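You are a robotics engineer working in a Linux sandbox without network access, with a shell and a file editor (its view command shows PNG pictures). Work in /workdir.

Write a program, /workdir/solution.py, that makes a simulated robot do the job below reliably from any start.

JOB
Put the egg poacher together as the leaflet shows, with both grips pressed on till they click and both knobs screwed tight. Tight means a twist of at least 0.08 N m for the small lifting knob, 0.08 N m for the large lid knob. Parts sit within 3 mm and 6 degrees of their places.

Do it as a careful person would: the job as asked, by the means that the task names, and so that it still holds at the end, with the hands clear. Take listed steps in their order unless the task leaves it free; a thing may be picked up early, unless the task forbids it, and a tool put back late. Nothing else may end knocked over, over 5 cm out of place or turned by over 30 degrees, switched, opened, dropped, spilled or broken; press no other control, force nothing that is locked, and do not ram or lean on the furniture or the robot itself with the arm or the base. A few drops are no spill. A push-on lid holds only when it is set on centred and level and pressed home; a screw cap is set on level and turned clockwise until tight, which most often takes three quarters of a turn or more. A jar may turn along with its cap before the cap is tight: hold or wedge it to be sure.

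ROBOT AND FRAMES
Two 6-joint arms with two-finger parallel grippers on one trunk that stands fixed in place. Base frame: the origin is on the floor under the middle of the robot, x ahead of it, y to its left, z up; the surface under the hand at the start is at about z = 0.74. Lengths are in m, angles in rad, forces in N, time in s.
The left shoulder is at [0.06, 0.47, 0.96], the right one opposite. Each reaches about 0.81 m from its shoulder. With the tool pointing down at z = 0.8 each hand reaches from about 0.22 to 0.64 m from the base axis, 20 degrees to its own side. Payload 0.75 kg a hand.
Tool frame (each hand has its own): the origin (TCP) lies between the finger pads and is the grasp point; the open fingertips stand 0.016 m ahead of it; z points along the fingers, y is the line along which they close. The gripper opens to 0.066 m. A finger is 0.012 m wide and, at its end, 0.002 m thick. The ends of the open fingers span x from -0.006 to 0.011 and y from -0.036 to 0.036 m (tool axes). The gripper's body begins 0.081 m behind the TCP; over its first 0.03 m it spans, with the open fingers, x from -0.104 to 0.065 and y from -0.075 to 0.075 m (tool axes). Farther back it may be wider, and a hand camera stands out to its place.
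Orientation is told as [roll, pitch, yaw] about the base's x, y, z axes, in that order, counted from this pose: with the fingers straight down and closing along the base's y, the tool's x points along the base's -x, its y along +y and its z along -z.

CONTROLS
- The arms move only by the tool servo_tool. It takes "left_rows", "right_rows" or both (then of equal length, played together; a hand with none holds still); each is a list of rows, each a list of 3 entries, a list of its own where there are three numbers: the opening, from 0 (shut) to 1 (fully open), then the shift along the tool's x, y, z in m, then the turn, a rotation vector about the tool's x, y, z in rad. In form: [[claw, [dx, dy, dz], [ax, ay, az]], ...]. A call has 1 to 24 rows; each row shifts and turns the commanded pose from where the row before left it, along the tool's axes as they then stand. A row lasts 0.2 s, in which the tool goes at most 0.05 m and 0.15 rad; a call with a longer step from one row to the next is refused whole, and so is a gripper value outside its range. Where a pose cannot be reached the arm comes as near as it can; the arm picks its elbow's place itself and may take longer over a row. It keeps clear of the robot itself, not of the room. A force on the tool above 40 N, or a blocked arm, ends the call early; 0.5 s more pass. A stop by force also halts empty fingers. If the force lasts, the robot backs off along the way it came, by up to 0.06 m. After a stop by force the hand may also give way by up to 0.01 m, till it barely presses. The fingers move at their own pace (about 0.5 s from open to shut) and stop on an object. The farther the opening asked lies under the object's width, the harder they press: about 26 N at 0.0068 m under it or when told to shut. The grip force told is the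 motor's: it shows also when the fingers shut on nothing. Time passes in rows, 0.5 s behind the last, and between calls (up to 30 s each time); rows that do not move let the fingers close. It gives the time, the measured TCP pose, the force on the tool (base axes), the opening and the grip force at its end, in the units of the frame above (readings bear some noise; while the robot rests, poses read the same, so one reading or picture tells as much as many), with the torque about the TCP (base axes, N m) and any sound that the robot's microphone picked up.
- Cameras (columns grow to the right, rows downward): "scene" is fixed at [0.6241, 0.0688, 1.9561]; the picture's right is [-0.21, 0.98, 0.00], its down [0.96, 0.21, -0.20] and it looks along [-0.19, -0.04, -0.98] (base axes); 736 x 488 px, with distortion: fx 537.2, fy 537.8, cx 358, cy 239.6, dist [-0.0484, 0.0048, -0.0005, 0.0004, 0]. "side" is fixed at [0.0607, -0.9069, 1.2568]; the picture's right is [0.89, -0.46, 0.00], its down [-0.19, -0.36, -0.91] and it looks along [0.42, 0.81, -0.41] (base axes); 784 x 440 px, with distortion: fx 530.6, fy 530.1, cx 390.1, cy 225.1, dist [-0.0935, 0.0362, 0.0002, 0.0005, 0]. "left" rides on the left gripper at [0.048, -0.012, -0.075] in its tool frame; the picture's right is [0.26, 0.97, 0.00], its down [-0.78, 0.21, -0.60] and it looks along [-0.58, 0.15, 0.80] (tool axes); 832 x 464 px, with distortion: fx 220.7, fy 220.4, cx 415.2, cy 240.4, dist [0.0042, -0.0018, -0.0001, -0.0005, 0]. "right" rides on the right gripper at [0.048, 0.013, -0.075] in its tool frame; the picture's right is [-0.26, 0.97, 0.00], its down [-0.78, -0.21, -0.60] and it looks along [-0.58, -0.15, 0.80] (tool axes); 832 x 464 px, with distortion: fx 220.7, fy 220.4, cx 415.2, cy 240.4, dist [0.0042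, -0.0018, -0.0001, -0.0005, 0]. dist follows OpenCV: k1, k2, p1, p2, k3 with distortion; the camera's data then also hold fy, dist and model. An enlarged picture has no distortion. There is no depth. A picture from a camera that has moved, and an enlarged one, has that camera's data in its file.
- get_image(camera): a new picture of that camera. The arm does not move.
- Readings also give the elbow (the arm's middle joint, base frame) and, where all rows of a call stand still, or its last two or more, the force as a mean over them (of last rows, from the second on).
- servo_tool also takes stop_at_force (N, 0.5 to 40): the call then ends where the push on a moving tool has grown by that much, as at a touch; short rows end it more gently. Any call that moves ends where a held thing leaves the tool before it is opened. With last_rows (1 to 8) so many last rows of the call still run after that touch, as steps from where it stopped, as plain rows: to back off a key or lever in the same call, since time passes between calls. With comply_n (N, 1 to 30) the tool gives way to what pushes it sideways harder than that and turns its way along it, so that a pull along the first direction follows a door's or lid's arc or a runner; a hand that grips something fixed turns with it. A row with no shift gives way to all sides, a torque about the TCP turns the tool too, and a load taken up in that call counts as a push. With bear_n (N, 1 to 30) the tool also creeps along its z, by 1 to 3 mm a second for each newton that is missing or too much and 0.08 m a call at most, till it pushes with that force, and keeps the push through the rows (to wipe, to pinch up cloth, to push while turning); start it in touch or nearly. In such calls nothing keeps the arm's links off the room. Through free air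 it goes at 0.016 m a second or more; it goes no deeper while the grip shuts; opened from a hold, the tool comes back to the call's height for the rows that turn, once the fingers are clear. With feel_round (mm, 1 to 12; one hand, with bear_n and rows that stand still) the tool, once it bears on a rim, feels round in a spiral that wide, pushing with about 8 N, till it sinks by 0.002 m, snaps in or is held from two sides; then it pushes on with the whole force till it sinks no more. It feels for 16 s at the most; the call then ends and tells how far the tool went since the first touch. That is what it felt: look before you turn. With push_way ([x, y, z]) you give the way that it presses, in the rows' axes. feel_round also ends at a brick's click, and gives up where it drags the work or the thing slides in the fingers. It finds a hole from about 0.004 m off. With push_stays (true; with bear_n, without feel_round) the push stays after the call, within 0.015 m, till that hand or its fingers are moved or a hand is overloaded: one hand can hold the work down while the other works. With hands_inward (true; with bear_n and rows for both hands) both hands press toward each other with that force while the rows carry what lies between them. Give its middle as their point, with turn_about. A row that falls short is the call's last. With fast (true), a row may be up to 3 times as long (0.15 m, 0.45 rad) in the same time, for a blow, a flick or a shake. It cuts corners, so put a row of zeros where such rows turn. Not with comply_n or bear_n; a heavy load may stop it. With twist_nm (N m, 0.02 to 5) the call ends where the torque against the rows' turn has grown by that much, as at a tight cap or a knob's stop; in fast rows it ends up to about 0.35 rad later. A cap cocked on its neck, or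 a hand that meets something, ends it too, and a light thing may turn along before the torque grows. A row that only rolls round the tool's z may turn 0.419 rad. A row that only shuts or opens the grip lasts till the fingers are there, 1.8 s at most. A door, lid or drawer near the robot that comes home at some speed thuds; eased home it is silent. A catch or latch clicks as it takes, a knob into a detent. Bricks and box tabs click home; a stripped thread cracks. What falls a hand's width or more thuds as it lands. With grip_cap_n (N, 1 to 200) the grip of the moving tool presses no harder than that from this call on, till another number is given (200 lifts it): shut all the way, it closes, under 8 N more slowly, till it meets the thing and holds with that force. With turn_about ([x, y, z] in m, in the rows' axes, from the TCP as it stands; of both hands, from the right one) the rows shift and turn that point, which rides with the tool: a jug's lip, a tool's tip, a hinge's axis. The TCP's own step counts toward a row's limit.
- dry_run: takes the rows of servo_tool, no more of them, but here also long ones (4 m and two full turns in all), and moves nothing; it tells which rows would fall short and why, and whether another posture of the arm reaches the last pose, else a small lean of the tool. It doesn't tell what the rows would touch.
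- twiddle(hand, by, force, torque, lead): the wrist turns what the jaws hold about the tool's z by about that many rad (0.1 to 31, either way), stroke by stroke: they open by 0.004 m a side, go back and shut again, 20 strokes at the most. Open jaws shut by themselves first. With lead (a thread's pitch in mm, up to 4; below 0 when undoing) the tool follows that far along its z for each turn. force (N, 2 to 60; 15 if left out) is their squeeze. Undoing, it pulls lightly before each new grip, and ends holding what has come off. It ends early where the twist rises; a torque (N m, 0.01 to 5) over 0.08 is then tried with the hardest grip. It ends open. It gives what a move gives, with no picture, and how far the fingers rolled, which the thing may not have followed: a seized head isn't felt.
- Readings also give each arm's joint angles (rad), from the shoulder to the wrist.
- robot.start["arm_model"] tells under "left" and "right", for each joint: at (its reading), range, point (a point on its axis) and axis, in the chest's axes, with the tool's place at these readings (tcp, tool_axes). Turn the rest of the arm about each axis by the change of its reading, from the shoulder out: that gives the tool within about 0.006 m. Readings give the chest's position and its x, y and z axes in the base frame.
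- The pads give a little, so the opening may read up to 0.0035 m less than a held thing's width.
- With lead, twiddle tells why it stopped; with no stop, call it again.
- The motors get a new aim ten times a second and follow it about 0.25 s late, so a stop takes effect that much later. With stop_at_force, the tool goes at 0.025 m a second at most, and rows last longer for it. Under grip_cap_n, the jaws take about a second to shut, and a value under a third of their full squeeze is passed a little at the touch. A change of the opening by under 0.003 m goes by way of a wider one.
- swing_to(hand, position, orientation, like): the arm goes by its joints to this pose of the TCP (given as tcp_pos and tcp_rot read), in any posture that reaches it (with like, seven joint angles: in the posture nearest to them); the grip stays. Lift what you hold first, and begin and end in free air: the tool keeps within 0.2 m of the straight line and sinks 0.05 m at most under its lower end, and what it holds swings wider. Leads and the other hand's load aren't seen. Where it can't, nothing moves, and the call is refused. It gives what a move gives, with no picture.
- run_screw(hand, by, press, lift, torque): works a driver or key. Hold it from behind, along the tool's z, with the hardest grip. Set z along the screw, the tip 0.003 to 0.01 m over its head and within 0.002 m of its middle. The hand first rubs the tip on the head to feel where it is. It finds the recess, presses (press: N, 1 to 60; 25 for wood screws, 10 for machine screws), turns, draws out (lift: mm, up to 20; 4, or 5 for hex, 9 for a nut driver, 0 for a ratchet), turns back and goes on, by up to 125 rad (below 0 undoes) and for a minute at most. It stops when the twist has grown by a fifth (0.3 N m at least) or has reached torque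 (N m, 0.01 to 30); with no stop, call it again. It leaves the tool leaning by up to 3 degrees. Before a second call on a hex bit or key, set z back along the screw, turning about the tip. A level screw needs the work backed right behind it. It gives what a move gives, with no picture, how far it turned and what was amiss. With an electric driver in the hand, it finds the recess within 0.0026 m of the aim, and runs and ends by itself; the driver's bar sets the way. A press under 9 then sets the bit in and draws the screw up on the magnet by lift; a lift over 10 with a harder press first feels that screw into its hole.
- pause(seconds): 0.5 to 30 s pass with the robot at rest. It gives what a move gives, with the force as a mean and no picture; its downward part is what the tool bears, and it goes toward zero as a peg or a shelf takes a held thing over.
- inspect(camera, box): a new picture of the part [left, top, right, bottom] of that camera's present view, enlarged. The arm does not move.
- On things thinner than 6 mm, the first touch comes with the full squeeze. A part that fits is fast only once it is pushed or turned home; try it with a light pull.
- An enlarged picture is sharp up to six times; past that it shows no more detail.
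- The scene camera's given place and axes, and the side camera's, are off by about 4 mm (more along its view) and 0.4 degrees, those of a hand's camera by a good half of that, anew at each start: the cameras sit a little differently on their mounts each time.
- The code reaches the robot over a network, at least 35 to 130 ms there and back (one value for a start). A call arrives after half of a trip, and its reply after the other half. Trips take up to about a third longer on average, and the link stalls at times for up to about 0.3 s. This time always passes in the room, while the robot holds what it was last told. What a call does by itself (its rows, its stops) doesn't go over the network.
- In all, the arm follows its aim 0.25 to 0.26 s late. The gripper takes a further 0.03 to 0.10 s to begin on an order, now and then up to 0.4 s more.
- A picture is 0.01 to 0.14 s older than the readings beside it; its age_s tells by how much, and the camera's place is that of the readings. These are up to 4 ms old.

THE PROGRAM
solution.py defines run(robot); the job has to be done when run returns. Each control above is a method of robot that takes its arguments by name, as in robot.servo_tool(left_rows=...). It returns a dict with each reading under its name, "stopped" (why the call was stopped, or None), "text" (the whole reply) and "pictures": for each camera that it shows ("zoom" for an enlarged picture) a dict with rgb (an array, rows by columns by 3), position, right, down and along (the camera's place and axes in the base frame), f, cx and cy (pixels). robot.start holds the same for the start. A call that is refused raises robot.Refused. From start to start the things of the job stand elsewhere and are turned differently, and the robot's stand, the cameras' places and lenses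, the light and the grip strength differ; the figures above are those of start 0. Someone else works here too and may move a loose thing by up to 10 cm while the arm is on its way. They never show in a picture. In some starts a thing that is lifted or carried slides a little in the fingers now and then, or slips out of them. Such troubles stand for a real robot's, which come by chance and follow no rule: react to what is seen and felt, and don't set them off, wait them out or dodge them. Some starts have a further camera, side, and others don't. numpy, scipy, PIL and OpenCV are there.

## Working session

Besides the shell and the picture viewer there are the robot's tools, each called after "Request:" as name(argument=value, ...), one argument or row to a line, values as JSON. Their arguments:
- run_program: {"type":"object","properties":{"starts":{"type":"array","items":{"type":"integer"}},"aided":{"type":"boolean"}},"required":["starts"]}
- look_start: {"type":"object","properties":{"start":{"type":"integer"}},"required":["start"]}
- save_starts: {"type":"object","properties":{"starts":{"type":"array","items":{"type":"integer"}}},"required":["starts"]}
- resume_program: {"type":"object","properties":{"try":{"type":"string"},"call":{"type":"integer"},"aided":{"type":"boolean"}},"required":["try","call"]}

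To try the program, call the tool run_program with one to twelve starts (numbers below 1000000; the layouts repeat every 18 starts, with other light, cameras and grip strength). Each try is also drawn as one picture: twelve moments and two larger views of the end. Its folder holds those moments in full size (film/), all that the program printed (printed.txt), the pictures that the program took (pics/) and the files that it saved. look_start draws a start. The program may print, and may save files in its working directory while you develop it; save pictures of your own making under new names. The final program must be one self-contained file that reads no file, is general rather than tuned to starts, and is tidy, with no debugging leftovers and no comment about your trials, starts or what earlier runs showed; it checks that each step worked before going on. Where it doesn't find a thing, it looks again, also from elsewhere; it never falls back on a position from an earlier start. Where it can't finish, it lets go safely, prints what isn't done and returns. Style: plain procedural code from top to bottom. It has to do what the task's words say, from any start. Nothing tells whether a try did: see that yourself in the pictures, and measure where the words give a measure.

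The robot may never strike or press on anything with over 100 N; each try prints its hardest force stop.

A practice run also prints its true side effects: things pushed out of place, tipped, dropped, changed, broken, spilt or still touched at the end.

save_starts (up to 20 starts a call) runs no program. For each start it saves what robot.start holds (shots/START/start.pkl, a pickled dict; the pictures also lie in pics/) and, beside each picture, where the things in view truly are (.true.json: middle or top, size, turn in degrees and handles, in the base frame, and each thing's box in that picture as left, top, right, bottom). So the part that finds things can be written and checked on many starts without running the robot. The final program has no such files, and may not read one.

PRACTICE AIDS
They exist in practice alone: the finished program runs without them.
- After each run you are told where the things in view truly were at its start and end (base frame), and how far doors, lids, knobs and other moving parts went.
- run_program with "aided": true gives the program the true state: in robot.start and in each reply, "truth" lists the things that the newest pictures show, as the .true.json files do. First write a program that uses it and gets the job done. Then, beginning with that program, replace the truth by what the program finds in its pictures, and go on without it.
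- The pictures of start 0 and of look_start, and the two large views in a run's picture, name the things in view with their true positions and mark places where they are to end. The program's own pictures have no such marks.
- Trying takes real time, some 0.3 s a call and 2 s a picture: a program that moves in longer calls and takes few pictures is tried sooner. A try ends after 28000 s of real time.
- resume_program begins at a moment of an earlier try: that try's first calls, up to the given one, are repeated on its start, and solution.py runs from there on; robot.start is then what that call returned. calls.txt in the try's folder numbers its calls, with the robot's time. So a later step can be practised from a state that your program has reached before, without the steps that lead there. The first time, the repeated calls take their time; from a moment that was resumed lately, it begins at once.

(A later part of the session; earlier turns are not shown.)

```bash
cd /workdir && ls && wc -l src/*.py && cat mk.sh && cat devtail.py
```

```text
b.txt
ba.pkl
ba.py
crop.py
d.sh
dev.py
devtail.py
e1.py
e2.py
e3.py
e4.py
e5.py
e6.py
e7.py
fing.pkl
fing.py
kin.py
mk.sh
mont.py
pics
pics.py
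runs
shots
show.py
solution.py
src
start0
t1.py
t2.py
t3.py
t4.py
t4b.py
t4c.py
t5.py
t6.py
t7.py
t8.py
tri.py
v
xlib.py
   97 src/a_base.py
  168 src/b_shapes.py
   54 src/c_arm.py
  150 src/d_filter.py
  283 src/e_vision.py
  137 src/f_motion.py
  131 src/g_plan.py
   80 src/h_hands.py
  190 src/j_job.py
 1290 total
#!/bin/bash
# mk.sh [experiment.py]: dev build of solution.py
cd /workdir; ( echo 'import os; os.environ["OMP_NUM_THREADS"]=os.environ["OPENBLAS_NUM_THREADS"]="1"'; cat src/*.py $1 devtail.py ) > solution.py; python3 -c "import solution"


# ---- development wrapper
import pickle, time, traceback, os, copy
np.set_printoptions(precision=2, suppress=True, linewidth=200)
UN = np.repeat([MM, DEG], 3)
DEV = {"n": 0, "truth": []}
TK={'poaching pan':'pan','cup plate':'plate','poaching cup':'cup','poacher lid':'lid','pan grip':'grip','small lifting knob':'small knob','large lid knob':'large knob','long beech board':'board'}
def dbg(*a):
    with open("dbg.txt", "a") as f: print("[%d %.0fs]" % (DEV["n"], belief["reading"]["time_s"] if belief else 0), *a, file=f)
def _pack(r):
    r = dict(r)
    if r.get("pictures"): r["pictures"] = {k: dict(p, rgb=cv2.imencode(".png", p["rgb"])[1]) for k, p in r["pictures"].items()}
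    return r
class Proxy:
    def __init__(s, robot):
        s.robot, s.start, s.Refused = robot, robot.start, robot.Refused
        s.f = open("rec.pkl", "wb"); pickle.dump(("start", {}, _pack(robot.start)), s.f)
    def __getattr__(s, name):
        def call(**kw):
            DEV["n"] += 1
            r = getattr(s.robot, name)(**kw)
            pickle.dump((name, kw, _pack(r)), s.f); s.f.flush()
            extra = [x for x in r["text"].split("\n") if not x.startswith(("left_", "right_", "chest", "time", "taken", "left joints allow", "right joints allow", "stops so far", "stopped")) and "of its own" not in x]
            if extra or r["stopped"]: dbg("  >>", name, r["stopped"], extra)
            if r.get("pictures") and "truth" in r: DEV["truth"] = r["truth"]
            return r
        return call
def truth_init(truth):
    for t in truth:
        n = [n for n in THINGS if KIND[n] == TK[t['name']] and n not in belief["value"]][0]
        R = turn_z(t['yaw']*DEG) @ turn([0, np.pi/2*(t['tilt'] == 90), 0]); loose = 0 < t['tilt'] < 80
        T = frame(np.array(t['centre']) - R @ UP*t['size'][2]/2, R)
        if t['tilt'] == 0: T[2, 3] = t['foot_top_z'][0]
        believe(n, T, [1*MM+loose*4*MM]*2+[(3 if loose else 0.3)*MM]+[(5 if loose else 0.1)*DEG]*2+[1*DEG])
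def rep(tag,h,n,goal): dbg(tag,'d',np.round(gap(goal,pose_of(n))/UN,1),'F',belief['reading'][h+'_force'],belief['reading'][h+'_ft_torque'],'w',grip_width(h))
def zoomat(cam,p,size):
    robot=drive['robot']
    if cam not in DEV: DEV[cam]=robot.get_image(camera=cam)['pictures'][cam]
    pic=DEV[cam]; sh=make_shot('scene',pic); q=carry(inverse(camera_pose(pic)),p); c=project(sh,q); r=size/q[2]*sh['focal'][0]*np.array([1.5,1])
    robot.inspect(camera=cam,box=[int(x) for x in np.r_[np.maximum(c-r,0),np.minimum(c+r,sh['size'])]])
def calibrate(robot):
    start_belief(robot.start); start_drive(robot); truth_init(robot.start['truth'])
    for h in HANDS: observe(make_shot(h,robot.start['pictures'][h]),THINGS[1:]+[h])
    for h in HANDS: park(h)
    for h in HANDS:
        for p,y in(([0.4,0.3,0.92],0.6),([0.42,0.2,0.9],-2.0)):
            travel(h,tool_pose(np.array(p)*[1,SIDE[h],1],y*SIDE[h]),0.9); glance(h)
        park(h)
def checkpoint(name):
    state = dict(belief={k: v for k, v in belief.items() if k != "reading"}, drive={k: v for k, v in drive.items() if k != "robot"})
    pickle.dump(state, open("ck_%s.pkl" % name, "wb")); dbg("CHECKPOINT", name, "call", DEV["n"])
def restore(robot, path, n=0):
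    DEV["n"] = n
    state = pickle.load(open(path, "rb")); belief.update(state["belief"], reading=robot.start); start_drive(robot); d=state["drive"]; drive.update(d if "left" in d else {h: dict(drive[h], aim=d["aim"][h], opening=d["opening"][h], way=d["way"][h]) for h in HANDS}); take_reading(robot.start)
def save_overlay(shot, label):
    im = np.uint8(255*(shot['image'][:, :, ::-1]/255).clip(0, 1)**0.75).copy()
    for n, l in shot.get("lines", {}).items():
        for p, w in zip(l['pixels'], l.get('on edge', np.ones(len(l['pixels'])))):
            cv2.circle(im, tuple(np.int32(p*16)), 10, (0, 255, 0) if w > 0.25 else (255, 0, 255), -1, cv2.LINE_AA, 4)
    cv2.putText(im, label, (5, im.shape[0]-8), 0, 0.7, (0, 255, 255), 2)
    os.makedirs("ov", exist_ok=True); cv2.imwrite("ov/%03d.jpg" % DEV["n"], im, [1, 92])
_observe = observe
def observe(shot, names, *a, **k):
    before = {n: pose_of(n) for n in names}; fit = _observe(shot, names, *a, **k)
    dbg("  obs", shot["camera"], "; ".join("%s %.2f" % (n, v) + (" d%s" % np.round(gap(before[n], pose_of(n))/UN, 1) if np.abs(gap(before[n], pose_of(n))/UN).max() > 0.8 else "") for n, v in fit.items()))
    save_overlay(shot, "%d %s" % (DEV["n"], shot["camera"]))
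    return fit
_run = run
def run(robot):
    t = time.time(); c = time.process_time()
    try: _run(Proxy(robot))
    except Exception: dbg(traceback.format_exc()); print(traceback.format_exc()[-600:])
    dbg("END real %.0f cpu %.0f" % (time.time()-t, time.process_time()-c))
```

```bash
cd /workdir && cat src/a_base.py src/b_shapes.py src/c_arm.py
```

```text
"""Puts the egg poacher together: grips, cup plate, lifting knob, six cups, lid, lid knob.

The parts are found by fitting their outlines to pictures. One Kalman filter holds the poses of the parts and
cameras and the errors of both arms, so that every picture from a hand also tells where that hand truly is.
"""
import itertools

import cv2
import numpy as np
from scipy.linalg import block_diag
from scipy.spatial.transform import Rotation

cv2.setNumThreads(1)

MM = 0.001
DEG = np.pi / 180
UP = np.array([0.0, 0.0, 1.0])
HANDS = ("left", "right")
SIDE = {"left": 1, "right": -1}
OTHER = {"left": "right", "right": "left"}
TABLE_Z = 0.740
BOARD_Z = 0.752


# ---------------------------------------------------------------- poses

def turn(vector):
    return cv2.Rodrigues(np.asarray(vector, float))[0]


def turn_z(angle):
    return turn([0, 0, angle])


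def turn_vector(matrix):
    return Rotation.from_matrix(matrix).as_rotvec()


def frame(place=(0, 0, 0), axes=np.eye(3)):
    pose = np.eye(4)
    pose[:3, :3], pose[:3, 3] = axes, place
    return pose


def inverse(pose):
    return frame(-pose[:3, :3].T @ pose[:3, 3], pose[:3, :3].T)


def carry(pose, points):
    return np.asarray(points) @ pose[:3, :3].T + pose[:3, 3]


def nudged(pose, change):
    """The pose shifted by change[:3] and turned about its own origin by change[3:]."""
    return frame(pose[:3, 3] + change[:3], turn(change[3:]) @ pose[:3, :3])


def shifted(pose, shift):
    return frame(pose[:3, 3] + shift, pose[:3, :3])


def gap(pose, goal):
    """The change that nudges pose to goal."""
    return np.r_[goal[:3, 3] - pose[:3, 3], turn_vector(goal[:3, :3] @ pose[:3, :3].T)]


def lever(offset):
    """Maps a small change at one point of a body to the same change at a point that lies offset away."""
    matrix = np.eye(6)
    matrix[:3, 3:] = [[0, offset[2], -offset[1]], [-offset[2], 0, offset[0]], [offset[1], -offset[0], 0]]
    return matrix


def length(vectors):
    return np.linalg.norm(vectors, axis=-1)


def unit(vectors):
    return vectors / np.maximum(length(vectors), 1e-12)[..., None]


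def wrapped(angle, period=2 * np.pi):
    return (angle + period / 2) % period - period / 2


def heading(pose):
    return np.arctan2(pose[1, 0] - pose[0, 1], pose[0, 0] + pose[1, 1])


def tilt(pose):
    return np.arccos(np.clip(pose[2, 2], -1, 1))


def level(pose):
    return frame(pose[:3, 3], turn_z(heading(pose)))


# ---------------------------------------------------------------- shapes (given in mm)

def lathe(profile, sharp=(), at=(0, 0), holes=()):
    """A turned surface. The profile (radius, height) runs up the outside; sharp lists corners that show as lines."""
    points = np.array(profile, float) * MM
    steps = np.diff(points, axis=0)
    return {"points": points, "normals": unit(np.c_[steps[:, 1], -steps[:, 0]]), "sharp": sharp,
            "at": np.array([*at, 0.0]) * MM, "holes": holes}


BLOCK_SIGNS = np.array(list(itertools.product((-1, 1), repeat=3)))
BLOCK_FACES = [np.flatnonzero(BLOCK_SIGNS[:, axis] == sign) for axis in range(3) for sign in (-1, 1)]
BLOCK_EDGES = [(*np.intersect1d(BLOCK_FACES[a], BLOCK_FACES[b]), a, b)
               for a, b in itertools.combinations(range(6), 2) if a // 2 != b // 2]


def block(corners, rounding=0.0, tracked=True):
    """A solid with six faces, swollen by the rounding; its corners come in the order of BLOCK_SIGNS."""
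    corners = np.array(corners, float) * MM
    middles = np.array([corners[face].mean(0) for face in BLOCK_FACES])
    normals = unit(np.array([np.cross(corners[f[3]] - corners[f[0]], corners[f[2]] - corners[f[1]])
                             for f in BLOCK_FACES]))
    normals *= np.sign(np.sum(normals * (middles - corners.mean(0)), 1))[:, None]
    return {"corners": corners, "normals": normals, "offsets": np.sum(normals * middles, 1),
            "rounding": rounding * MM, "tracked": tracked}


def box(middle, size, rounding=0.0, tracked=True):
    return block(np.array(middle) + BLOCK_SIGNS * (np.array(size) / 2 - rounding), rounding, tracked)


def shape(lathes=(), blocks=(), tint=None):
    points = [part["at"] + [r, 0, z] for part in lathes for r, z in part["points"]]
    points += [corner for part in blocks for corner in part["corners"]]
    middle = UP * (np.max(points, 0) + np.min(points, 0)) / 2
    return {"lathes": lathes, "blocks": blocks, "tint": tint, "middle": middle,
            "radius": length(np.array(points) - middle).max() + 3 * MM}


FINGER_BLADE = [(-18.3, 4.6, -31.4), (-1.55, 0, 15.5), (-18.3, 19.8, -31.4), (-1.55, 1.9, 15.5),
                (18.4, 4.6, -31.4), (8.35, 0, 15.5), (18.4, 19.8, -31.4), (8.35, 1.9, 15.5)]


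def fingers(width):
    """The shape of a hand's fingers in its tool frame."""
    half, blocks = width / MM / 2, [box((0, 0, -80), (40, 160, 20), tracked=False)]
    for side in (-1, 1):
        blocks += [block((np.array(FINGER_BLADE) + [0, half, 0]) * [1, side, 1]),
                   box((15, side * (half + 15), -44), (20, 21, 20), tracked=False),
                   box((-3, side * (half + 16), -52), (46, 22, 38), tracked=False)]
    return shape(blocks=blocks)


HOLE_RADIUS = 30.4
HOLE_ANGLES = np.radians(range(30, 360, 60))
HOLES = [(76 * np.cos(angle), 76 * np.sin(angle)) for angle in HOLE_ANGLES]
SHAPES = {
    "board": shape(blocks=[box((0, 0, 6), (900, 350, 12), 2.5)]),
    "pan": shape([lathe([(0, 0), (106.5, 0), (112.6, 6), (112.6, 43), (119.8, 45), (119.8, 62), (124, 63.7), (124, 64),
                         (118.8, 64), (117.8, 48.5), (109.6, 48.5), (109.6, 7), (105, 3), (0, 3)], sharp=(7, 8, 10))],
                 [part for side in (-1, 1) for part in (box((side * 139.3, 0, 50.2), (46, 53.9, 3.4), 0.6),
                                                        box((side * 149.7, 0, 57), (5.4, 39.8, 13), 0.8))]),
    "plate": shape([lathe([(0, 0), (115.3, 0), (115.3, 2.9), (9.8, 2.9), (9.8, 14.2), (8.8, 15.2), (2.9, 15.2),
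                           (2.9, 24), (2, 25), (0, 25)], sharp=(2,), holes=HOLES)]
                   + [lathe([(HOLE_RADIUS + 0.1, 2.9), (HOLE_RADIUS, 2.9), (HOLE_RADIUS, 0), (HOLE_RADIUS + 0.1, 0)],
                            sharp=(1,), at=at) for at in HOLES]),
    "lid": shape([lathe([(113, 0), (116, 0), (116, 8), (123.9, 9.2), (123.9, 9.6), (115.7, 11.6), (115.7, 21.1),
                         (112.7, 21.3), (113, 0), (116, 0)], sharp=(4, 6, 7)),
                  lathe([(0, 48.2), (10.8, 48.2), (10.8, 59.8), (9.8, 60.8), (2.9, 60.8), (2.9, 68.8), (2, 69.8),
                         (0, 69.8)])]),
    "cup": shape([lathe([(0, 0), (16.7, 0), (23.3, 6), (28, 17), (29, 27.3), (34.9, 27.3), (34.9, 29.1), (27.4, 29.1),
                         (25.5, 17), (21, 7), (16, 2), (0, 2)], sharp=(6, 7))],
                 [box((31, 0, 37.9), (3.7, 15.8, 20), 1)], "yellow"),
    "grip": shape(blocks=[box((0, 0, 11), (26, 70, 22), 4.2)], tint="red"),
    "small knob": shape([lathe([(0, 0), (9, 0), (9, 4.6), (13, 10.2), (13, 23), (10, 26), (0, 26)], sharp=(5,))],
                        tint="red"),
    "large knob": shape([lathe([(0, 0), (10.5, 0), (10.5, 5), (20, 10.4), (20, 24.8), (17, 28), (0, 28)], sharp=(5,))]),
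}


def spread(start, end, spacing):
    count = int(np.clip(length(end - start) / spacing, 1, 40))
    return start + (np.arange(count)[:, None] + 0.5) / count * (end - start)


def lathe_lines(part, eye, spacing):
    """Yields points, directions and outward normals of the lines that show from the eye, and which are outline."""
    points, normals, eye = part["points"], part["normals"], eye - part["at"]
    for index in range(1, len(points) - 1):
        (radius, height), before, after = points[index], normals[index - 1], normals[index]
        if before[0] * after[1] - before[1] * after[0] <= 0:
            continue
        angles = np.linspace(0, 2 * np.pi, int(np.clip(2 * np.pi * radius / spacing, 6, 240)), endpoint=False)
        out = np.c_[np.cos(angles), np.sin(angles), 0 * angles]
        faces = [n[0] * (out @ eye - radius) + n[1] * (eye[2] - height) > 0 for n in (before, after)]
        outline = faces[0] != faces[1]
        shown = faces[0] | faces[1] if index in part["sharp"] else outline
        out, mean = out[shown], unit(before + after)
        yield (part["at"] + radius * out + height * UP, out[:, [1, 0, 2]] * [-1, 1, 0], mean[0] * out + mean[1] * UP,
               outline[shown])
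    for start, end, normal in zip(points, points[1:], normals):
        if normal[0] < 0.1 or length(end - start) < 3 * MM:
            continue
        cosine = (start[0] + normal[1] * (start[1] - eye[2]) / normal[0]) / max(length(eye[:2]), 1e-9)
        for sign in (-1, 1) if abs(cosine) < 0.95 else ():
            angle = np.arctan2(eye[1], eye[0]) + sign * np.arccos(cosine)
            out = np.array([np.cos(angle), np.sin(angle), 0])
            low, high = start[0] * out + start[1] * UP, end[0] * out + end[1] * UP
            yield part["at"] + spread(low, high, spacing), unit(high - low), normal[0] * out + normal[1] * UP, True


def block_lines(part, eye, spacing):
    faces = part["normals"] @ eye > part["offsets"] + part["rounding"]
    for first, second, a, b in BLOCK_EDGES if part["tracked"] else ():
        if faces[a] != faces[b]:
            start, end = part["corners"][first], part["corners"][second]
            out = unit(np.cross(end - start, start - eye))
            out *= np.sign(out @ (part["normals"][a] + part["normals"][b]))
            yield spread(start, end, spacing) + part["rounding"] * out, unit(end - start), out, True


def shape_lines(form, eye, spacing):
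    pieces = [piece for part in form["lathes"] for piece in lathe_lines(part, eye, spacing)]
    pieces += [piece for part in form["blocks"] for piece in block_lines(part, eye, spacing / 2)]
    points, ways, outs = (np.concatenate([np.broadcast_to(p[k], p[0].shape) for p in pieces]) for k in range(3))
    return points, ways, outs, np.concatenate([np.broadcast_to(p[3], len(p[0])) for p in pieces])


def lathe_hides(part, eye, rays):
    eye = eye - part["at"]
    (r0, z0), (r1, z1) = part["points"][:-1].T, part["points"][1:].T
    flat = z0 == z1
    slope = (r1 - r0) / np.where(flat, 1, z1 - z0)
    base, rise = r0 + slope * (eye[2] - z0), slope * rays[:, 2:]
    a = np.sum(rays[:, :2] ** 2, 1)[:, None] - rise ** 2
    b = (rays[:, :2] @ eye[:2])[:, None] - base * rise
    with np.errstate(invalid="ignore", divide="ignore"):
        root = np.sqrt(b * b - a * (eye[:2] @ eye[:2] - base ** 2))
        part_way = np.stack([(-b - root) / a, (-b + root) / a])
        heights = eye[2] + part_way * rays[:, 2:]
        walls = (part_way > 0) & (part_way < 1) & ((heights - z0) * (heights - z1) < 0)
        part_way = (z0[flat] - eye[2]) / rays[:, 2:]
        spots = eye[:2] + part_way[..., None] * rays[:, None, :2]
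        floors = (part_way > 0) & (part_way < 1) & ((length(spots) - r0[flat]) * (length(spots) - r1[flat]) < 0)
        for hole in part["holes"]:
            floors &= length(spots - np.array(hole) * MM) > HOLE_RADIUS * MM
    return walls.any((0, 2)) | floors.any(1)


def block_hides(part, eye, rays, margin):
    room = part["offsets"] + 0.6 * part["rounding"] + margin - part["normals"] @ eye
    pace = rays @ part["normals"].T
    part_way = room / np.where(pace == 0, 1e-12, pace)
    return np.where(pace < 0, part_way, 0).max(1).clip(0) < np.where(pace >= 0, part_way, 1).min(1).clip(max=1)


def shape_hides(form, eye, points, margin=0.0):
    """Which points the shape hides from the eye; all in the shape's frame."""
    rays = points - eye
    nearest = np.clip(rays @ (form["middle"] - eye) / np.sum(rays ** 2, 1), 0, 1)
    hidden = length(eye + nearest[:, None] * rays - form["middle"]) < form["radius"]
    if hidden.any():
        rays = rays[hidden]
        hidden[hidden] = np.any([lathe_hides(part, eye, rays) for part in form["lathes"]]
                                + [block_hides(part, eye, rays, margin) for part in form["blocks"]], axis=0)
    return hidden


# ---------------------------------------------------------------- the arms' geometry

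FULL_OPENING = 0.066
TOOL_DOWN = np.diag([-1.0, 1.0, -1.0])
SHOULDER = {hand: np.array([0.06, 0.47 * SIDE[hand], 0.96]) for hand in HANDS}
UPPER_ARM = np.array([0.0596, 0.0, 0.3])
FOREARM = 0.3
WRIST_TO_TCP = 0.1997
JOINT_AXES = np.eye(3)[[2, 1, 1, 2, 1, 2]]
JOINT_LINKS = np.array([0 * UP, UPPER_ARM, FOREARM * UP, 0 * UP, 0 * UP, WRIST_TO_TCP * UP])
JOINT_LOW = np.array([-3.054, -1.815, 0.035, -3.054, -1.833, -3.054])
JOINT_HIGH = np.array([3.054, 1.222, 3.107, 3.054, 2.199, 3.054])


def read_pose(reading, hand):
    axes = Rotation.from_euler("xyz", reading[hand + "_tcp_rot"]).as_matrix() @ TOOL_DOWN
    return frame(reading[hand + "_tcp_pos"], axes)


def read_joints(reading, hand):
    return solve_arm(hand, read_pose(reading, hand))


def arm_chain(hand, joints):
    """A point on each joint's axis, the axes, and the tool's pose."""
    place, axes, points, ways = SHOULDER[hand], np.eye(3), [], []
    for angle, axis, link in zip(joints, JOINT_AXES, JOINT_LINKS):
        points.append(place)
        ways.append(axes @ axis)
        axes = axes @ turn(angle * axis)
        place = place + axes @ link
    return np.array(points), np.array(ways), frame(place, axes)


def arm_jacobian(hand, joints):
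    points, ways, tool = arm_chain(hand, joints)
    return np.c_[np.cross(ways, tool[:3, 3] - points), ways].T


def wrist_offset(hand, pose):
    return pose[:3, 3] - WRIST_TO_TCP * pose[:3, 2] - SHOULDER[hand]


def solve_arm(hand, pose):
    """The joint angles for a tool pose, with the elbow up; the arm is stretched toward what it cannot reach."""
    wrist, upper = wrist_offset(hand, pose), length(UPPER_ARM)
    bend = np.arccos(np.clip((wrist @ wrist - upper ** 2 - FOREARM ** 2) / (2 * upper * FOREARM), -1, 1))
    slant = np.arctan2(length(wrist[:2]), wrist[2]) - np.arctan2(FOREARM * np.sin(bend), upper + FOREARM * np.cos(bend))
    waist, crank = np.arctan2(wrist[1], wrist[0]), np.arctan2(UPPER_ARM[0], UPPER_ARM[2])
    rest = (turn_z(waist) @ turn([0, slant + bend, 0])).T @ pose[:3, :3]
    return np.array([waist, slant - crank, bend + crank, np.arctan2(rest[1, 2], rest[0, 2]),
                     np.arccos(np.clip(rest[2, 2], -1, 1)), np.arctan2(rest[2, 1], -rest[2, 0])])
```

```bash
cd /workdir && cat src/d_filter.py src/e_vision.py
```

```text
# ---------------------------------------------------------------- what is believed about the world

CUPS = [f"cup {n}" for n in range(1, 7)]
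GRIPS = ["grip 1", "grip 2"]
THINGS = ["board", "pan", "plate", "lid", "small knob", "large knob"] + GRIPS + CUPS
KIND = {name: name.rstrip(" 123456") for name in THINGS}

# An arm's errors, six numbers each: its joints' offsets, their sag, and a rest at the tool that changes as it moves.
OFFSET_SPREAD = np.array([1.0, 1.5, 2.0, 2.5, 2.5, 3.0]) * DEG
SAG_SPREAD = np.array([0.01, 0.25, 0.25, 0.2, 0.2, 0.1]) * DEG
REST_SPREAD = np.repeat([0.4 * MM, 0.12 * DEG], 3)

SIZES = {name: 6 for name in THINGS + ["scene", "left camera", "right camera", "left base", "right base"]}
SIZES.update(left=18, right=18)
SLOT = {name: slice(end - size, end) for (name, size), end in zip(SIZES.items(), np.cumsum(list(SIZES.values())))}
COUNT = sum(SIZES.values())

belief = {}


def start_belief(start):
    belief.update(value={}, holder={}, cov=np.zeros((COUNT, COUNT)), reading=start,
                  joints={hand: read_joints(start, hand) for hand in HANDS})
    believe("scene", camera_pose(start["pictures"]["scene"]), [5 * MM, 5 * MM, 10 * MM] + [0.45 * DEG] * 3)
    for hand in HANDS:
        mount = inverse(read_pose(start, hand)) @ camera_pose(start["pictures"][hand])
        believe(hand + " camera", mount, [2.5 * MM] * 3 + [0.25 * DEG] * 3, hand)
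        believe(hand + " base", frame(SHOULDER[hand]), [4 * MM] * 3 + [0.25 * DEG] * 3)
        believe(hand, np.zeros(18), np.r_[OFFSET_SPREAD, SAG_SPREAD, REST_SPREAD])
        # The joints' errors turn the tool by degrees but shift it by millimetres only.
        filter_update(locate(hand)[1][:3], np.zeros(3), np.full(3, 7 * MM))


def believe(name, value, spread, holder=None):
    """Starts afresh on one entry. The pose of a thing with a holder counts in that hand's or part's frame."""
    belief["value"][name], belief["holder"][name] = value, holder
    belief["cov"][SLOT[name]] = 0
    belief["cov"][:, SLOT[name]] = 0
    doubt(name, spread)


def doubt(name, spread):
    belief["cov"][SLOT[name], SLOT[name]] += np.diag(np.square(spread))


def snapshot():
    return {key: belief[key].copy() for key in ("value", "holder", "cov")}


def recall(saved):
    belief.update({key: entry.copy() for key, entry in saved.items()})


def known(names=THINGS):
    return [name for name in names if name in belief["value"]]


def take_reading(reading):
    """Takes new joint readings; the farther an arm has gone, the less is known of the rest of its error."""
    belief["reading"] = reading
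    for hand in HANDS:
        joints = read_joints(reading, hand)
        keep = 0.93 * np.exp(-length(joints - belief["joints"][hand]))
        rest = slice(SLOT[hand].stop - 6, SLOT[hand].stop)
        belief["joints"][hand] = joints
        belief["value"][hand] = belief["value"][hand] * np.repeat([1, 1, keep], 6)
        belief["cov"][rest] *= keep
        belief["cov"][:, rest] *= keep
        belief["cov"][rest, rest] += np.diag(REST_SPREAD ** 2) * (1 - keep ** 2)


def joint_loads(hand, joints):
    """How hard the arm's weight turns each joint, as a share of the most that it can."""
    points, ways, tool = arm_chain(hand, joints)
    masses = [(1, 0.8, (points[1] + 2 * points[2]) / 3), (2, 0.75, (points[2] + points[3]) / 2),
              (5, 0.6, carry(tool, [-0.015, 0, -0.1]))]
    torques = [sum(mass * np.cross(at - point, -UP) @ way for last, mass, at in masses if last >= joint)
               for joint, (point, way) in enumerate(zip(points, ways))]
    return np.array(torques) / [1, 0.85, 0.35, 0.06, 0.06, 0.009]


def joint_errors(hand, joints):
    errors = belief["value"][hand]
    return errors[:6] + errors[6:12] * joint_loads(hand, joints)


def base_error(hand):
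    return belief["value"][hand + " base"] @ frame(-SHOULDER[hand])


def locate_tool(hand):
    joints = belief["joints"][hand]
    bent = joints + joint_errors(hand, joints)
    pose = nudged(base_error(hand) @ arm_chain(hand, bent)[2], belief["value"][hand][12:])
    slope, jacobian = np.zeros((6, COUNT)), arm_jacobian(hand, bent)
    slope[:, SLOT[hand]] = np.c_[jacobian, jacobian * joint_loads(hand, joints), np.eye(6)]
    slope[:, SLOT[hand + " base"]] = lever(pose[:3, 3] - SHOULDER[hand])
    return pose, slope


def joints_for(hand, pose):
    """What the joints read when the tool truly is at this pose."""
    bent = solve_arm(hand, inverse(base_error(hand)) @ nudged(pose, -belief["value"][hand][12:]))
    return bent - joint_errors(hand, bent)


def locate(name):
    """The pose of a hand, camera or thing in the world, and how it changes with the filter's numbers."""
    if name in HANDS:
        return locate_tool(name)
    pose, slope, axes = belief["value"][name], np.zeros((6, COUNT)), np.eye(3)
    if belief["holder"][name]:
        holder, slope = locate(belief["holder"][name])
        pose, axes = holder @ pose, holder[:3, :3]
        slope = lever(pose[:3, 3] - holder[:3, 3]) @ slope
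    slope[:, SLOT[name]] = np.kron(np.eye(2), axes)
    return pose, slope


def pose_of(name):
    return locate(name)[0]


def place_of(name):
    return pose_of(name)[:3, 3]


def changed(values, change):
    return {name: value + change[SLOT[name]] if name in HANDS else nudged(value, change[SLOT[name]])
            for name, value in values.items()}


def filter_gain(slope, weight):
    """The gain for measurements of slope @ state whose inverse covariance is weight."""
    spread = belief["cov"] @ slope.T
    return np.linalg.solve((np.eye(len(slope)) + weight @ slope @ spread).T, spread.T).T


def filter_narrow(gain, slope, weight):
    cov = belief["cov"] - gain @ weight @ slope @ belief["cov"]
    belief["cov"] = (cov + cov.T) / 2


def filter_update(slope, misses, spread):
    weight = np.diag(1 / np.square(spread))
    gain = filter_gain(slope, weight)
    belief["value"] = changed(belief["value"], gain @ weight @ misses)
    filter_narrow(gain, slope, weight)


# ---------------------------------------------------------------- fitting outlines to pictures

WAYS = 8
POOR_FIT = 0.5
NUDGED = np.array([4 * MM, 4 * MM, 2 * MM, 2 * DEG, 2 * DEG, 4 * DEG])
RANDOM = np.random.default_rng(0)


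def camera_pose(picture):
    axes = Rotation.from_matrix(np.c_[picture["right"], picture["down"], picture["along"]]).as_matrix()
    return frame(picture["position"], axes)


def make_shot(camera, picture):
    image = cv2.GaussianBlur(np.float32(picture["rgb"]), (0, 0), 0.8)
    red, green, blue = np.moveaxis(image + 2, 2, 0)
    tints = {"yellow": np.clip((0.50 - blue / green) / 0.12, 0, 1) * np.clip((green / red - 0.45) / 0.1, 0, 1),
             "red": np.clip((0.66 - green / red) / 0.12, 0, 1) * np.clip((blue / green - 0.62) / 0.12, 0, 1)}
    return {"camera": camera if camera == "scene" else camera + " camera", "image": image, "tints": tints,
            "focal": np.array([picture["f"], picture.get("fy", picture["f"])]),
            "centre": np.array([picture["cx"], picture["cy"]]), "dist": np.array(picture.get("dist", np.zeros(5))),
            "size": np.array(image.shape[1::-1])}


def project(shot, points):
    """Pixels of points in the camera's frame."""
    x, y = np.clip(points[..., :2] / np.maximum(points[..., 2:], 1e-4), -2.5, 2.5).T
    k1, k2, p1, p2, k3 = shot["dist"]
    r2 = np.minimum(x * x + y * y, 1.2 * np.sum((shot["size"] / 2 / shot["focal"]) ** 2))
    scale = 1 + r2 * (k1 + r2 * (k2 + r2 * k3))
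    bent = [x * scale + 2 * p1 * x * y + p2 * (r2 + 2 * x * x), y * scale + 2 * p2 * x * y + p1 * (r2 + 2 * y * y)]
    return np.array(bent).T * shot["focal"] + shot["centre"]


def inside(shot, pixels, border=4):
    return np.all((pixels >= border) & (pixels < shot["size"] - border), -1)


def sample(image, pixels):
    pixels = np.float32(pixels)
    return cv2.remap(image, pixels[..., 0], pixels[..., 1], cv2.INTER_LINEAR, borderMode=cv2.BORDER_REPLICATE)


def scenery():
    """Pose, its slope and shape of all that can show in a picture."""
    forms = {name: SHAPES[KIND[name]] for name in known()}
    forms.update({hand: fingers(belief["reading"][hand + "_grip_width"]) for hand in HANDS})
    return {name: (*locate(name), form) for name, form in forms.items()}


def arm_balls(hand, joints, tool):
    """Middles and radii of balls that enclose an arm and its hand, all but the fingers."""
    points = arm_chain(hand, joints)[0]
    links = np.r_[np.linspace(points[1], points[2], 7), np.linspace(points[2], points[3], 7)]
    body = [(0, y, -0.075) for y in (-0.06, -0.03, 0, 0.03, 0.06)] + [(0.045, 0, -0.075)]
    body += [(x, 0, -0.11) for x in (-0.085, -0.045, 0)] + [(0, 0, -0.15)]
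    return np.r_[links, carry(tool, body)], np.repeat([0.055, 0.034, 0.045], [14, 9, 1])


def hidden_by_arms(shot, scene, eye, points):
    hidden = np.zeros(len(points), bool)
    rays = points - eye
    for hand in HANDS:
        middles, radii = arm_balls(hand, belief["joints"][hand], scene[hand][0])
        if shot["camera"] == hand + " camera":
            middles, radii = middles[:14], radii[:14]
        nearest = np.clip(rays @ (middles - eye).T / np.sum(rays ** 2, 1)[:, None], 0, 1)
        hidden |= np.any(length(eye + nearest[..., None] * rays[:, None] - middles) < radii, 1)
    return hidden


def visible_lines(shot, names):
    """For each name, the points of its lines that should show in the picture, in its own frame."""
    scene, camera = scenery(), pose_of(shot["camera"])
    eye, lines = camera[:3, 3], {}
    for name in names:
        pose, _, form = scene[name]
        own_eye = carry(inverse(pose), eye)
        middle = carry(inverse(camera) @ pose, form["middle"])
        spacing = 6 * max(middle[2], 0.07) / shot["focal"][0]
        points, ways, outs, outline = shape_lines(form, own_eye, spacing)
        seen = carry(inverse(camera) @ pose, points)
        keep = np.flatnonzero((seen[:, 2] > 0.02) & inside(shot, project(shot, seen)))
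        keep = keep[~shape_hides(form, own_eye, points[keep] + 0.4 * MM * outs[keep])]
        for other, (other_pose, _, other_form) in scene.items():
            if other != name and len(keep):
                spots = carry(inverse(other_pose) @ pose, points[keep] + 1.5 * MM * unit(own_eye - points[keep]))
                keep = keep[~shape_hides(other_form, carry(inverse(other_pose), eye), spots,
                                         1.2 * MM if other in HANDS else -1.5 * MM)]
        keep = keep[~hidden_by_arms(shot, scene, eye, carry(pose, points[keep]))]
        if len(keep) >= 6:
            lines[name] = {"points": points[keep], "ways": ways[keep], "outs": outs[keep], "outline": outline[keep],
                           "tint": form["tint"], "share": len(keep) / len(points)}
    return lines


def draw_lines(shot, lines):
    """Adds to the lines their pixels and normals as now believed, and how the pixels move with the thing."""
    camera, camera_slope = locate(shot["camera"])
    for name, line in lines.items():
        pose, slope = locate(name)
        view = inverse(camera) @ pose
        seen = carry(view, line["points"])
        pixels = project(shot, seen)
        flow = np.stack([(project(shot, seen + 1e-5 * axis) - pixels) / 1e-5 for axis in camera[:3, :3]], 2)
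        along, out = (np.einsum("nij,nj->ni", flow, line[key] @ pose[:3, :3].T) for key in ("ways", "outs"))
        normals = unit(along[:, ::-1] * [1, -1])
        normals *= np.where(np.sum(normals * out, 1) < 0, -1, 1)[:, None]
        arms = line["points"] @ pose[:3, :3].T
        flow = np.dstack([flow, np.cross(arms[:, None], flow)])
        line.update(pixels=pixels, normals=normals, flow=flow, across=np.einsum("ni,nij->nj", normals, flow),
                    slope=slope - lever(pose[:3, 3] - camera[:3, 3]) @ camera_slope,
                    noise=np.hypot(0.45, 0.15 * MM * shot["focal"][0] / np.maximum(seen[:, 2], 0.02)))


def edge_maps(shot):
    """For each of WAYS directions, how clearly each pixel lies on an edge that faces that way (0 to 255)."""
    if "edges" not in shot:
        image = shot["image"]
        soft = cv2.GaussianBlur(image, (0, 0), 2.5)
        light = soft.mean(2, keepdims=True) + 20
        dx, dy = (cv2.Sobel(image - 0.7 * soft, -1, *order, scale=1 / 8) / light for order in ((1, 0), (0, 1)))
        xx, xy, yy = np.sum(dx * dx, 2), np.sum(dx * dy, 2), np.sum(dy * dy, 2)
        total = xx + yy + 1e-9
        strength = 255 * total / (total + 0.04 ** 2)
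        shot["edges"] = [np.uint8(strength * np.clip((float(np.cos(a)) * (xx - yy) + float(np.sin(a)) * 2 * xy)
                                                     / total * 2.2 - 1.1, 0, 1))
                         for a in np.arange(WAYS) * 2 * np.pi / WAYS]
    return shot["edges"]


def near_edge_maps(shot, reach):
    size = 2 * int(reach) + 1
    return np.array([cv2.blur(cv2.dilate(edges, np.ones((size, size), np.uint8)), (size, size))
                     for edges in edge_maps(shot)])


def line_scores(shot, maps, pixels, normals, tint, outline, reach):
    """How well each point of each trial placing (trials by points by 2) lies on an edge of the right kind."""
    def index(spots):
        spots = np.clip(np.rint(spots), 0, shot["size"] - 1).astype(np.int32)
        return spots[..., 1], spots[..., 0]

    ways = np.rint(np.arctan2(normals[..., 1], normals[..., 0]) * WAYS / np.pi).astype(int) % WAYS
    scores = maps[(ways, *index(pixels))] / np.float32(255)
    if tint:
        step = (reach + 1) * normals
        fall = shot["tints"][tint][index(pixels - step)] - shot["tints"][tint][index(pixels + step)]
        scores = scores + fall * outline
    return scores * inside(shot, pixels, 1)


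def edge_profiles(shot, line, reach):
    """Looks across each point of a line, in half pixels; gives where the edges lie, how strong and how clear."""
    steps = np.arange(-reach - 1.5, reach + 1.6, 0.5)
    spots = line["pixels"][:, None] + steps[:, None] * line["normals"][:, None]
    along = line["normals"][:, None, ::-1] * [1.5, -1.5]
    before, middle, after = (sample(shot["image"], spots + k * along) for k in (-1, 0, 1))
    colours = (before + middle + after) / 3
    light = colours.mean((1, 2))[:, None] + 20
    change = length(colours[:, 2:] - colours[:, :-2]) / light
    sideways = length(after - before)[:, 2:-2] / 3 / light
    low, peak, high = change[:, :-2], change[:, 1:-1], change[:, 2:]
    clear = peak ** 2 / (peak ** 2 + 0.04 ** 2) * (peak >= low) * (peak > high) * (sideways < 0.6 * peak)
    return steps[2:-2] + 0.25 * np.clip((high - low) / np.maximum(2 * peak - low - high, 1e-9), -1, 1), peak, clear


def doubtful_modes(lines):
    """The changes of the belief, each of one standard deviation, that move the lines most, and by how many pixels."""
    values, vectors = np.linalg.eigh(belief["cov"])
    root = vectors * np.sqrt(values.clip(0))
    shapes, sizes, modes = np.linalg.svd(np.concatenate([line["across"] @ line["slope"] @ root
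                                                         for line in lines.values()]), full_matrices=False)
    sizes = sizes * np.percentile(np.abs(shapes), 97, axis=0)
    chosen = np.argsort(-sizes)[:np.clip(np.sum(sizes > 0.7), 1, 14)]
    return root @ modes[chosen].T, sizes[chosen]


def search_widely(shot, lines, modes, sizes):
    """Tries many mixtures of the modes, from coarse to fine, and returns the one that fits the picture best."""
    picks = {name: RANDOM.permutation(len(line["pixels"]))[:max(360 // len(lines), 40)] for name, line in lines.items()}
    flows = {name: np.float32(line["flow"][picks[name]] @ (line["slope"] @ modes)) for name, line in lines.items()}
    trials = np.r_[np.zeros((1, len(sizes))), 1.2 * RANDOM.standard_normal((1500, len(sizes)))]
    reach = np.clip(sizes.max() / 2, 2, 16)
    for _ in range(int(np.log(reach) / np.log(1.6)) + 2):
        maps = near_edge_maps(shot, reach)
        scores = np.hstack([line_scores(shot, maps, np.float32(line["pixels"][picks[name]])
                                        + np.moveaxis(flows[name] @ np.float32(trials.T), 2, 0),
                                        np.float32(line["normals"][picks[name]]), line["tint"],
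                                        line["outline"][picks[name]], reach) for name, line in lines.items()])
        best = trials[np.argsort(0.004 * np.sum(trials ** 2, 1) - scores.mean(1))[:40]]
        steps = np.minimum(reach / sizes / np.sqrt(len(sizes)) * 1.5, 0.6)
        trials = np.r_[best, np.repeat(best, 14, 0) + steps * RANDOM.standard_normal((560, len(sizes)))]
        reach = max(reach / 1.6, 1)
    return best[0]


def search_nearby(shot, lines, modes, sizes, mixture):
    """Lets many mixtures near the one that is drawn slide onto their nearest edges, and returns the best."""
    across = np.concatenate([line["across"] @ line["slope"] @ modes for line in lines.values()])
    noise = np.concatenate([line["noise"] for line in lines.values()])
    places, _, clear = (np.concatenate(part) for part in zip(*(edge_profiles(shot, line, 18) for line in lines.values())))
    below = np.maximum.accumulate(np.where(clear > 0.3, places, -99), 1)
    above = np.minimum.accumulate(np.where(clear > 0.3, places, 99)[:, ::-1], 1)[:, ::-1]
    nearest, clear = np.where(places - below < above - places, below, above), cv2.dilate(clear, np.ones((1, 7)))
    trials = mixture + RANDOM.standard_normal((120, len(sizes))) * np.minimum(6 / sizes, 1.2) * RANDOM.random((120, 1))
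    trials[0] = mixture
    for reach in (5, 4, 3, 2, 1.5, 1):
        moved = trials @ across.T - across @ mixture
        index = np.arange(len(across)), np.clip(np.rint(2 * moved).astype(int) + places.shape[1] // 2, 0,
                                                places.shape[1] - 1)
        misses = nearest[index] - moved
        weights = 1 / (1 + (misses / np.maximum(reach, 2 * noise)) ** 2) ** 2
        normal = (weights[:, None] * across.T) @ across + 4 * np.eye(len(sizes))
        trials = trials + np.linalg.solve(normal, ((weights * misses) @ across - 4 * trials)[..., None])[..., 0]
    return trials[np.argmax(np.sum(weights * clear[index], 1) - 0.5 * np.sum(trials ** 2, 1))]


def line_equations(shot, line, reach):
    """The normal equations for a small change of the thing's pose that lays its lines on the picture's edges."""
    places, peak, clear = edge_profiles(shot, line, reach)
    pick = np.arange(len(places)), np.argmax(clear * peak ** 0.3 * np.exp(-0.7 * (places / reach) ** 2), 1)
    misses, clear, noise = places[pick], clear[pick], line["noise"]
    weights = clear * inside(shot, line["pixels"]) / (1 + (misses / np.maximum(2 * noise, reach / 2.5)) ** 2) ** 2
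    line["on edge"] = (clear > 0.3) & (np.abs(misses) < 2.5 * noise)
    weights = weights / noise ** 2 / (2 + weights.sum() / 40)
    return line["across"].T @ (weights[:, None] * line["across"]), line["across"].T @ (weights * misses)


def fit_lines(shot, names):
    """Fits the named things to a picture and updates the belief with those that fit.

    Returns for each thing in view the share of its lines that lie on edges.
    """
    prior = belief["value"]
    lines = visible_lines(shot, names)
    if not lines:
        return {}
    draw_lines(shot, lines)
    modes, sizes = doubtful_modes(lines)
    mixture = search_widely(shot, lines, modes, sizes) if sizes.max() > 3 else 0 * sizes
    belief["value"] = changed(prior, modes @ mixture)
    draw_lines(shot, lines)
    change = modes @ search_nearby(shot, lines, modes, sizes, mixture)
    belief["value"] = changed(prior, change)
    lines = shot["lines"] = visible_lines(shot, names)
    for count, reach in enumerate((3, 2.5, 2.5, 2.5)):
        draw_lines(shot, lines)
        equations = {name: line_equations(shot, line, reach) for name, line in lines.items()}
        fits = {name: line["on edge"].mean() for name, line in lines.items()}
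        used = [name for name in lines if count == 0 or fits[name] >= POOR_FIT]
        if not used:
            belief["value"] = prior
            return fits
        slope = np.concatenate([lines[name]["slope"] for name in used])
        weight = block_diag(*[equations[name][0] for name in used])
        gain = filter_gain(slope, weight)
        change = gain @ (np.concatenate([equations[name][1] for name in used]) + weight @ slope @ change)
        belief["value"] = changed(prior, change)
    filter_narrow(gain, slope, weight)
    return fits


def observe(shot, names):
    """Like fit_lines, but a thing that fits clearly better a little way off is taken to have shifted."""
    before = snapshot()
    fits = fit_lines(shot, names)
    lines, after, shifts = shot.get("lines", {}), snapshot(), {}
    for name in [name for name in known(fits) if name in THINGS and fits[name] < 0.8 and len(lines[name]["points"]) > 30]:
        doubt(name, NUDGED)
        if fit_lines(shot, [name]).get(name, 0) > max(fits[name] + 0.1, 0.65):
            shifts[name] = belief["value"][name]
        recall(after)
    if not shifts:
        shot["lines"] = lines
        return fits
    recall(before)
    for name, pose in shifts.items():
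        belief["value"][name] = pose
        doubt(name, NUDGED / 2)
    return fit_lines(shot, names)
```

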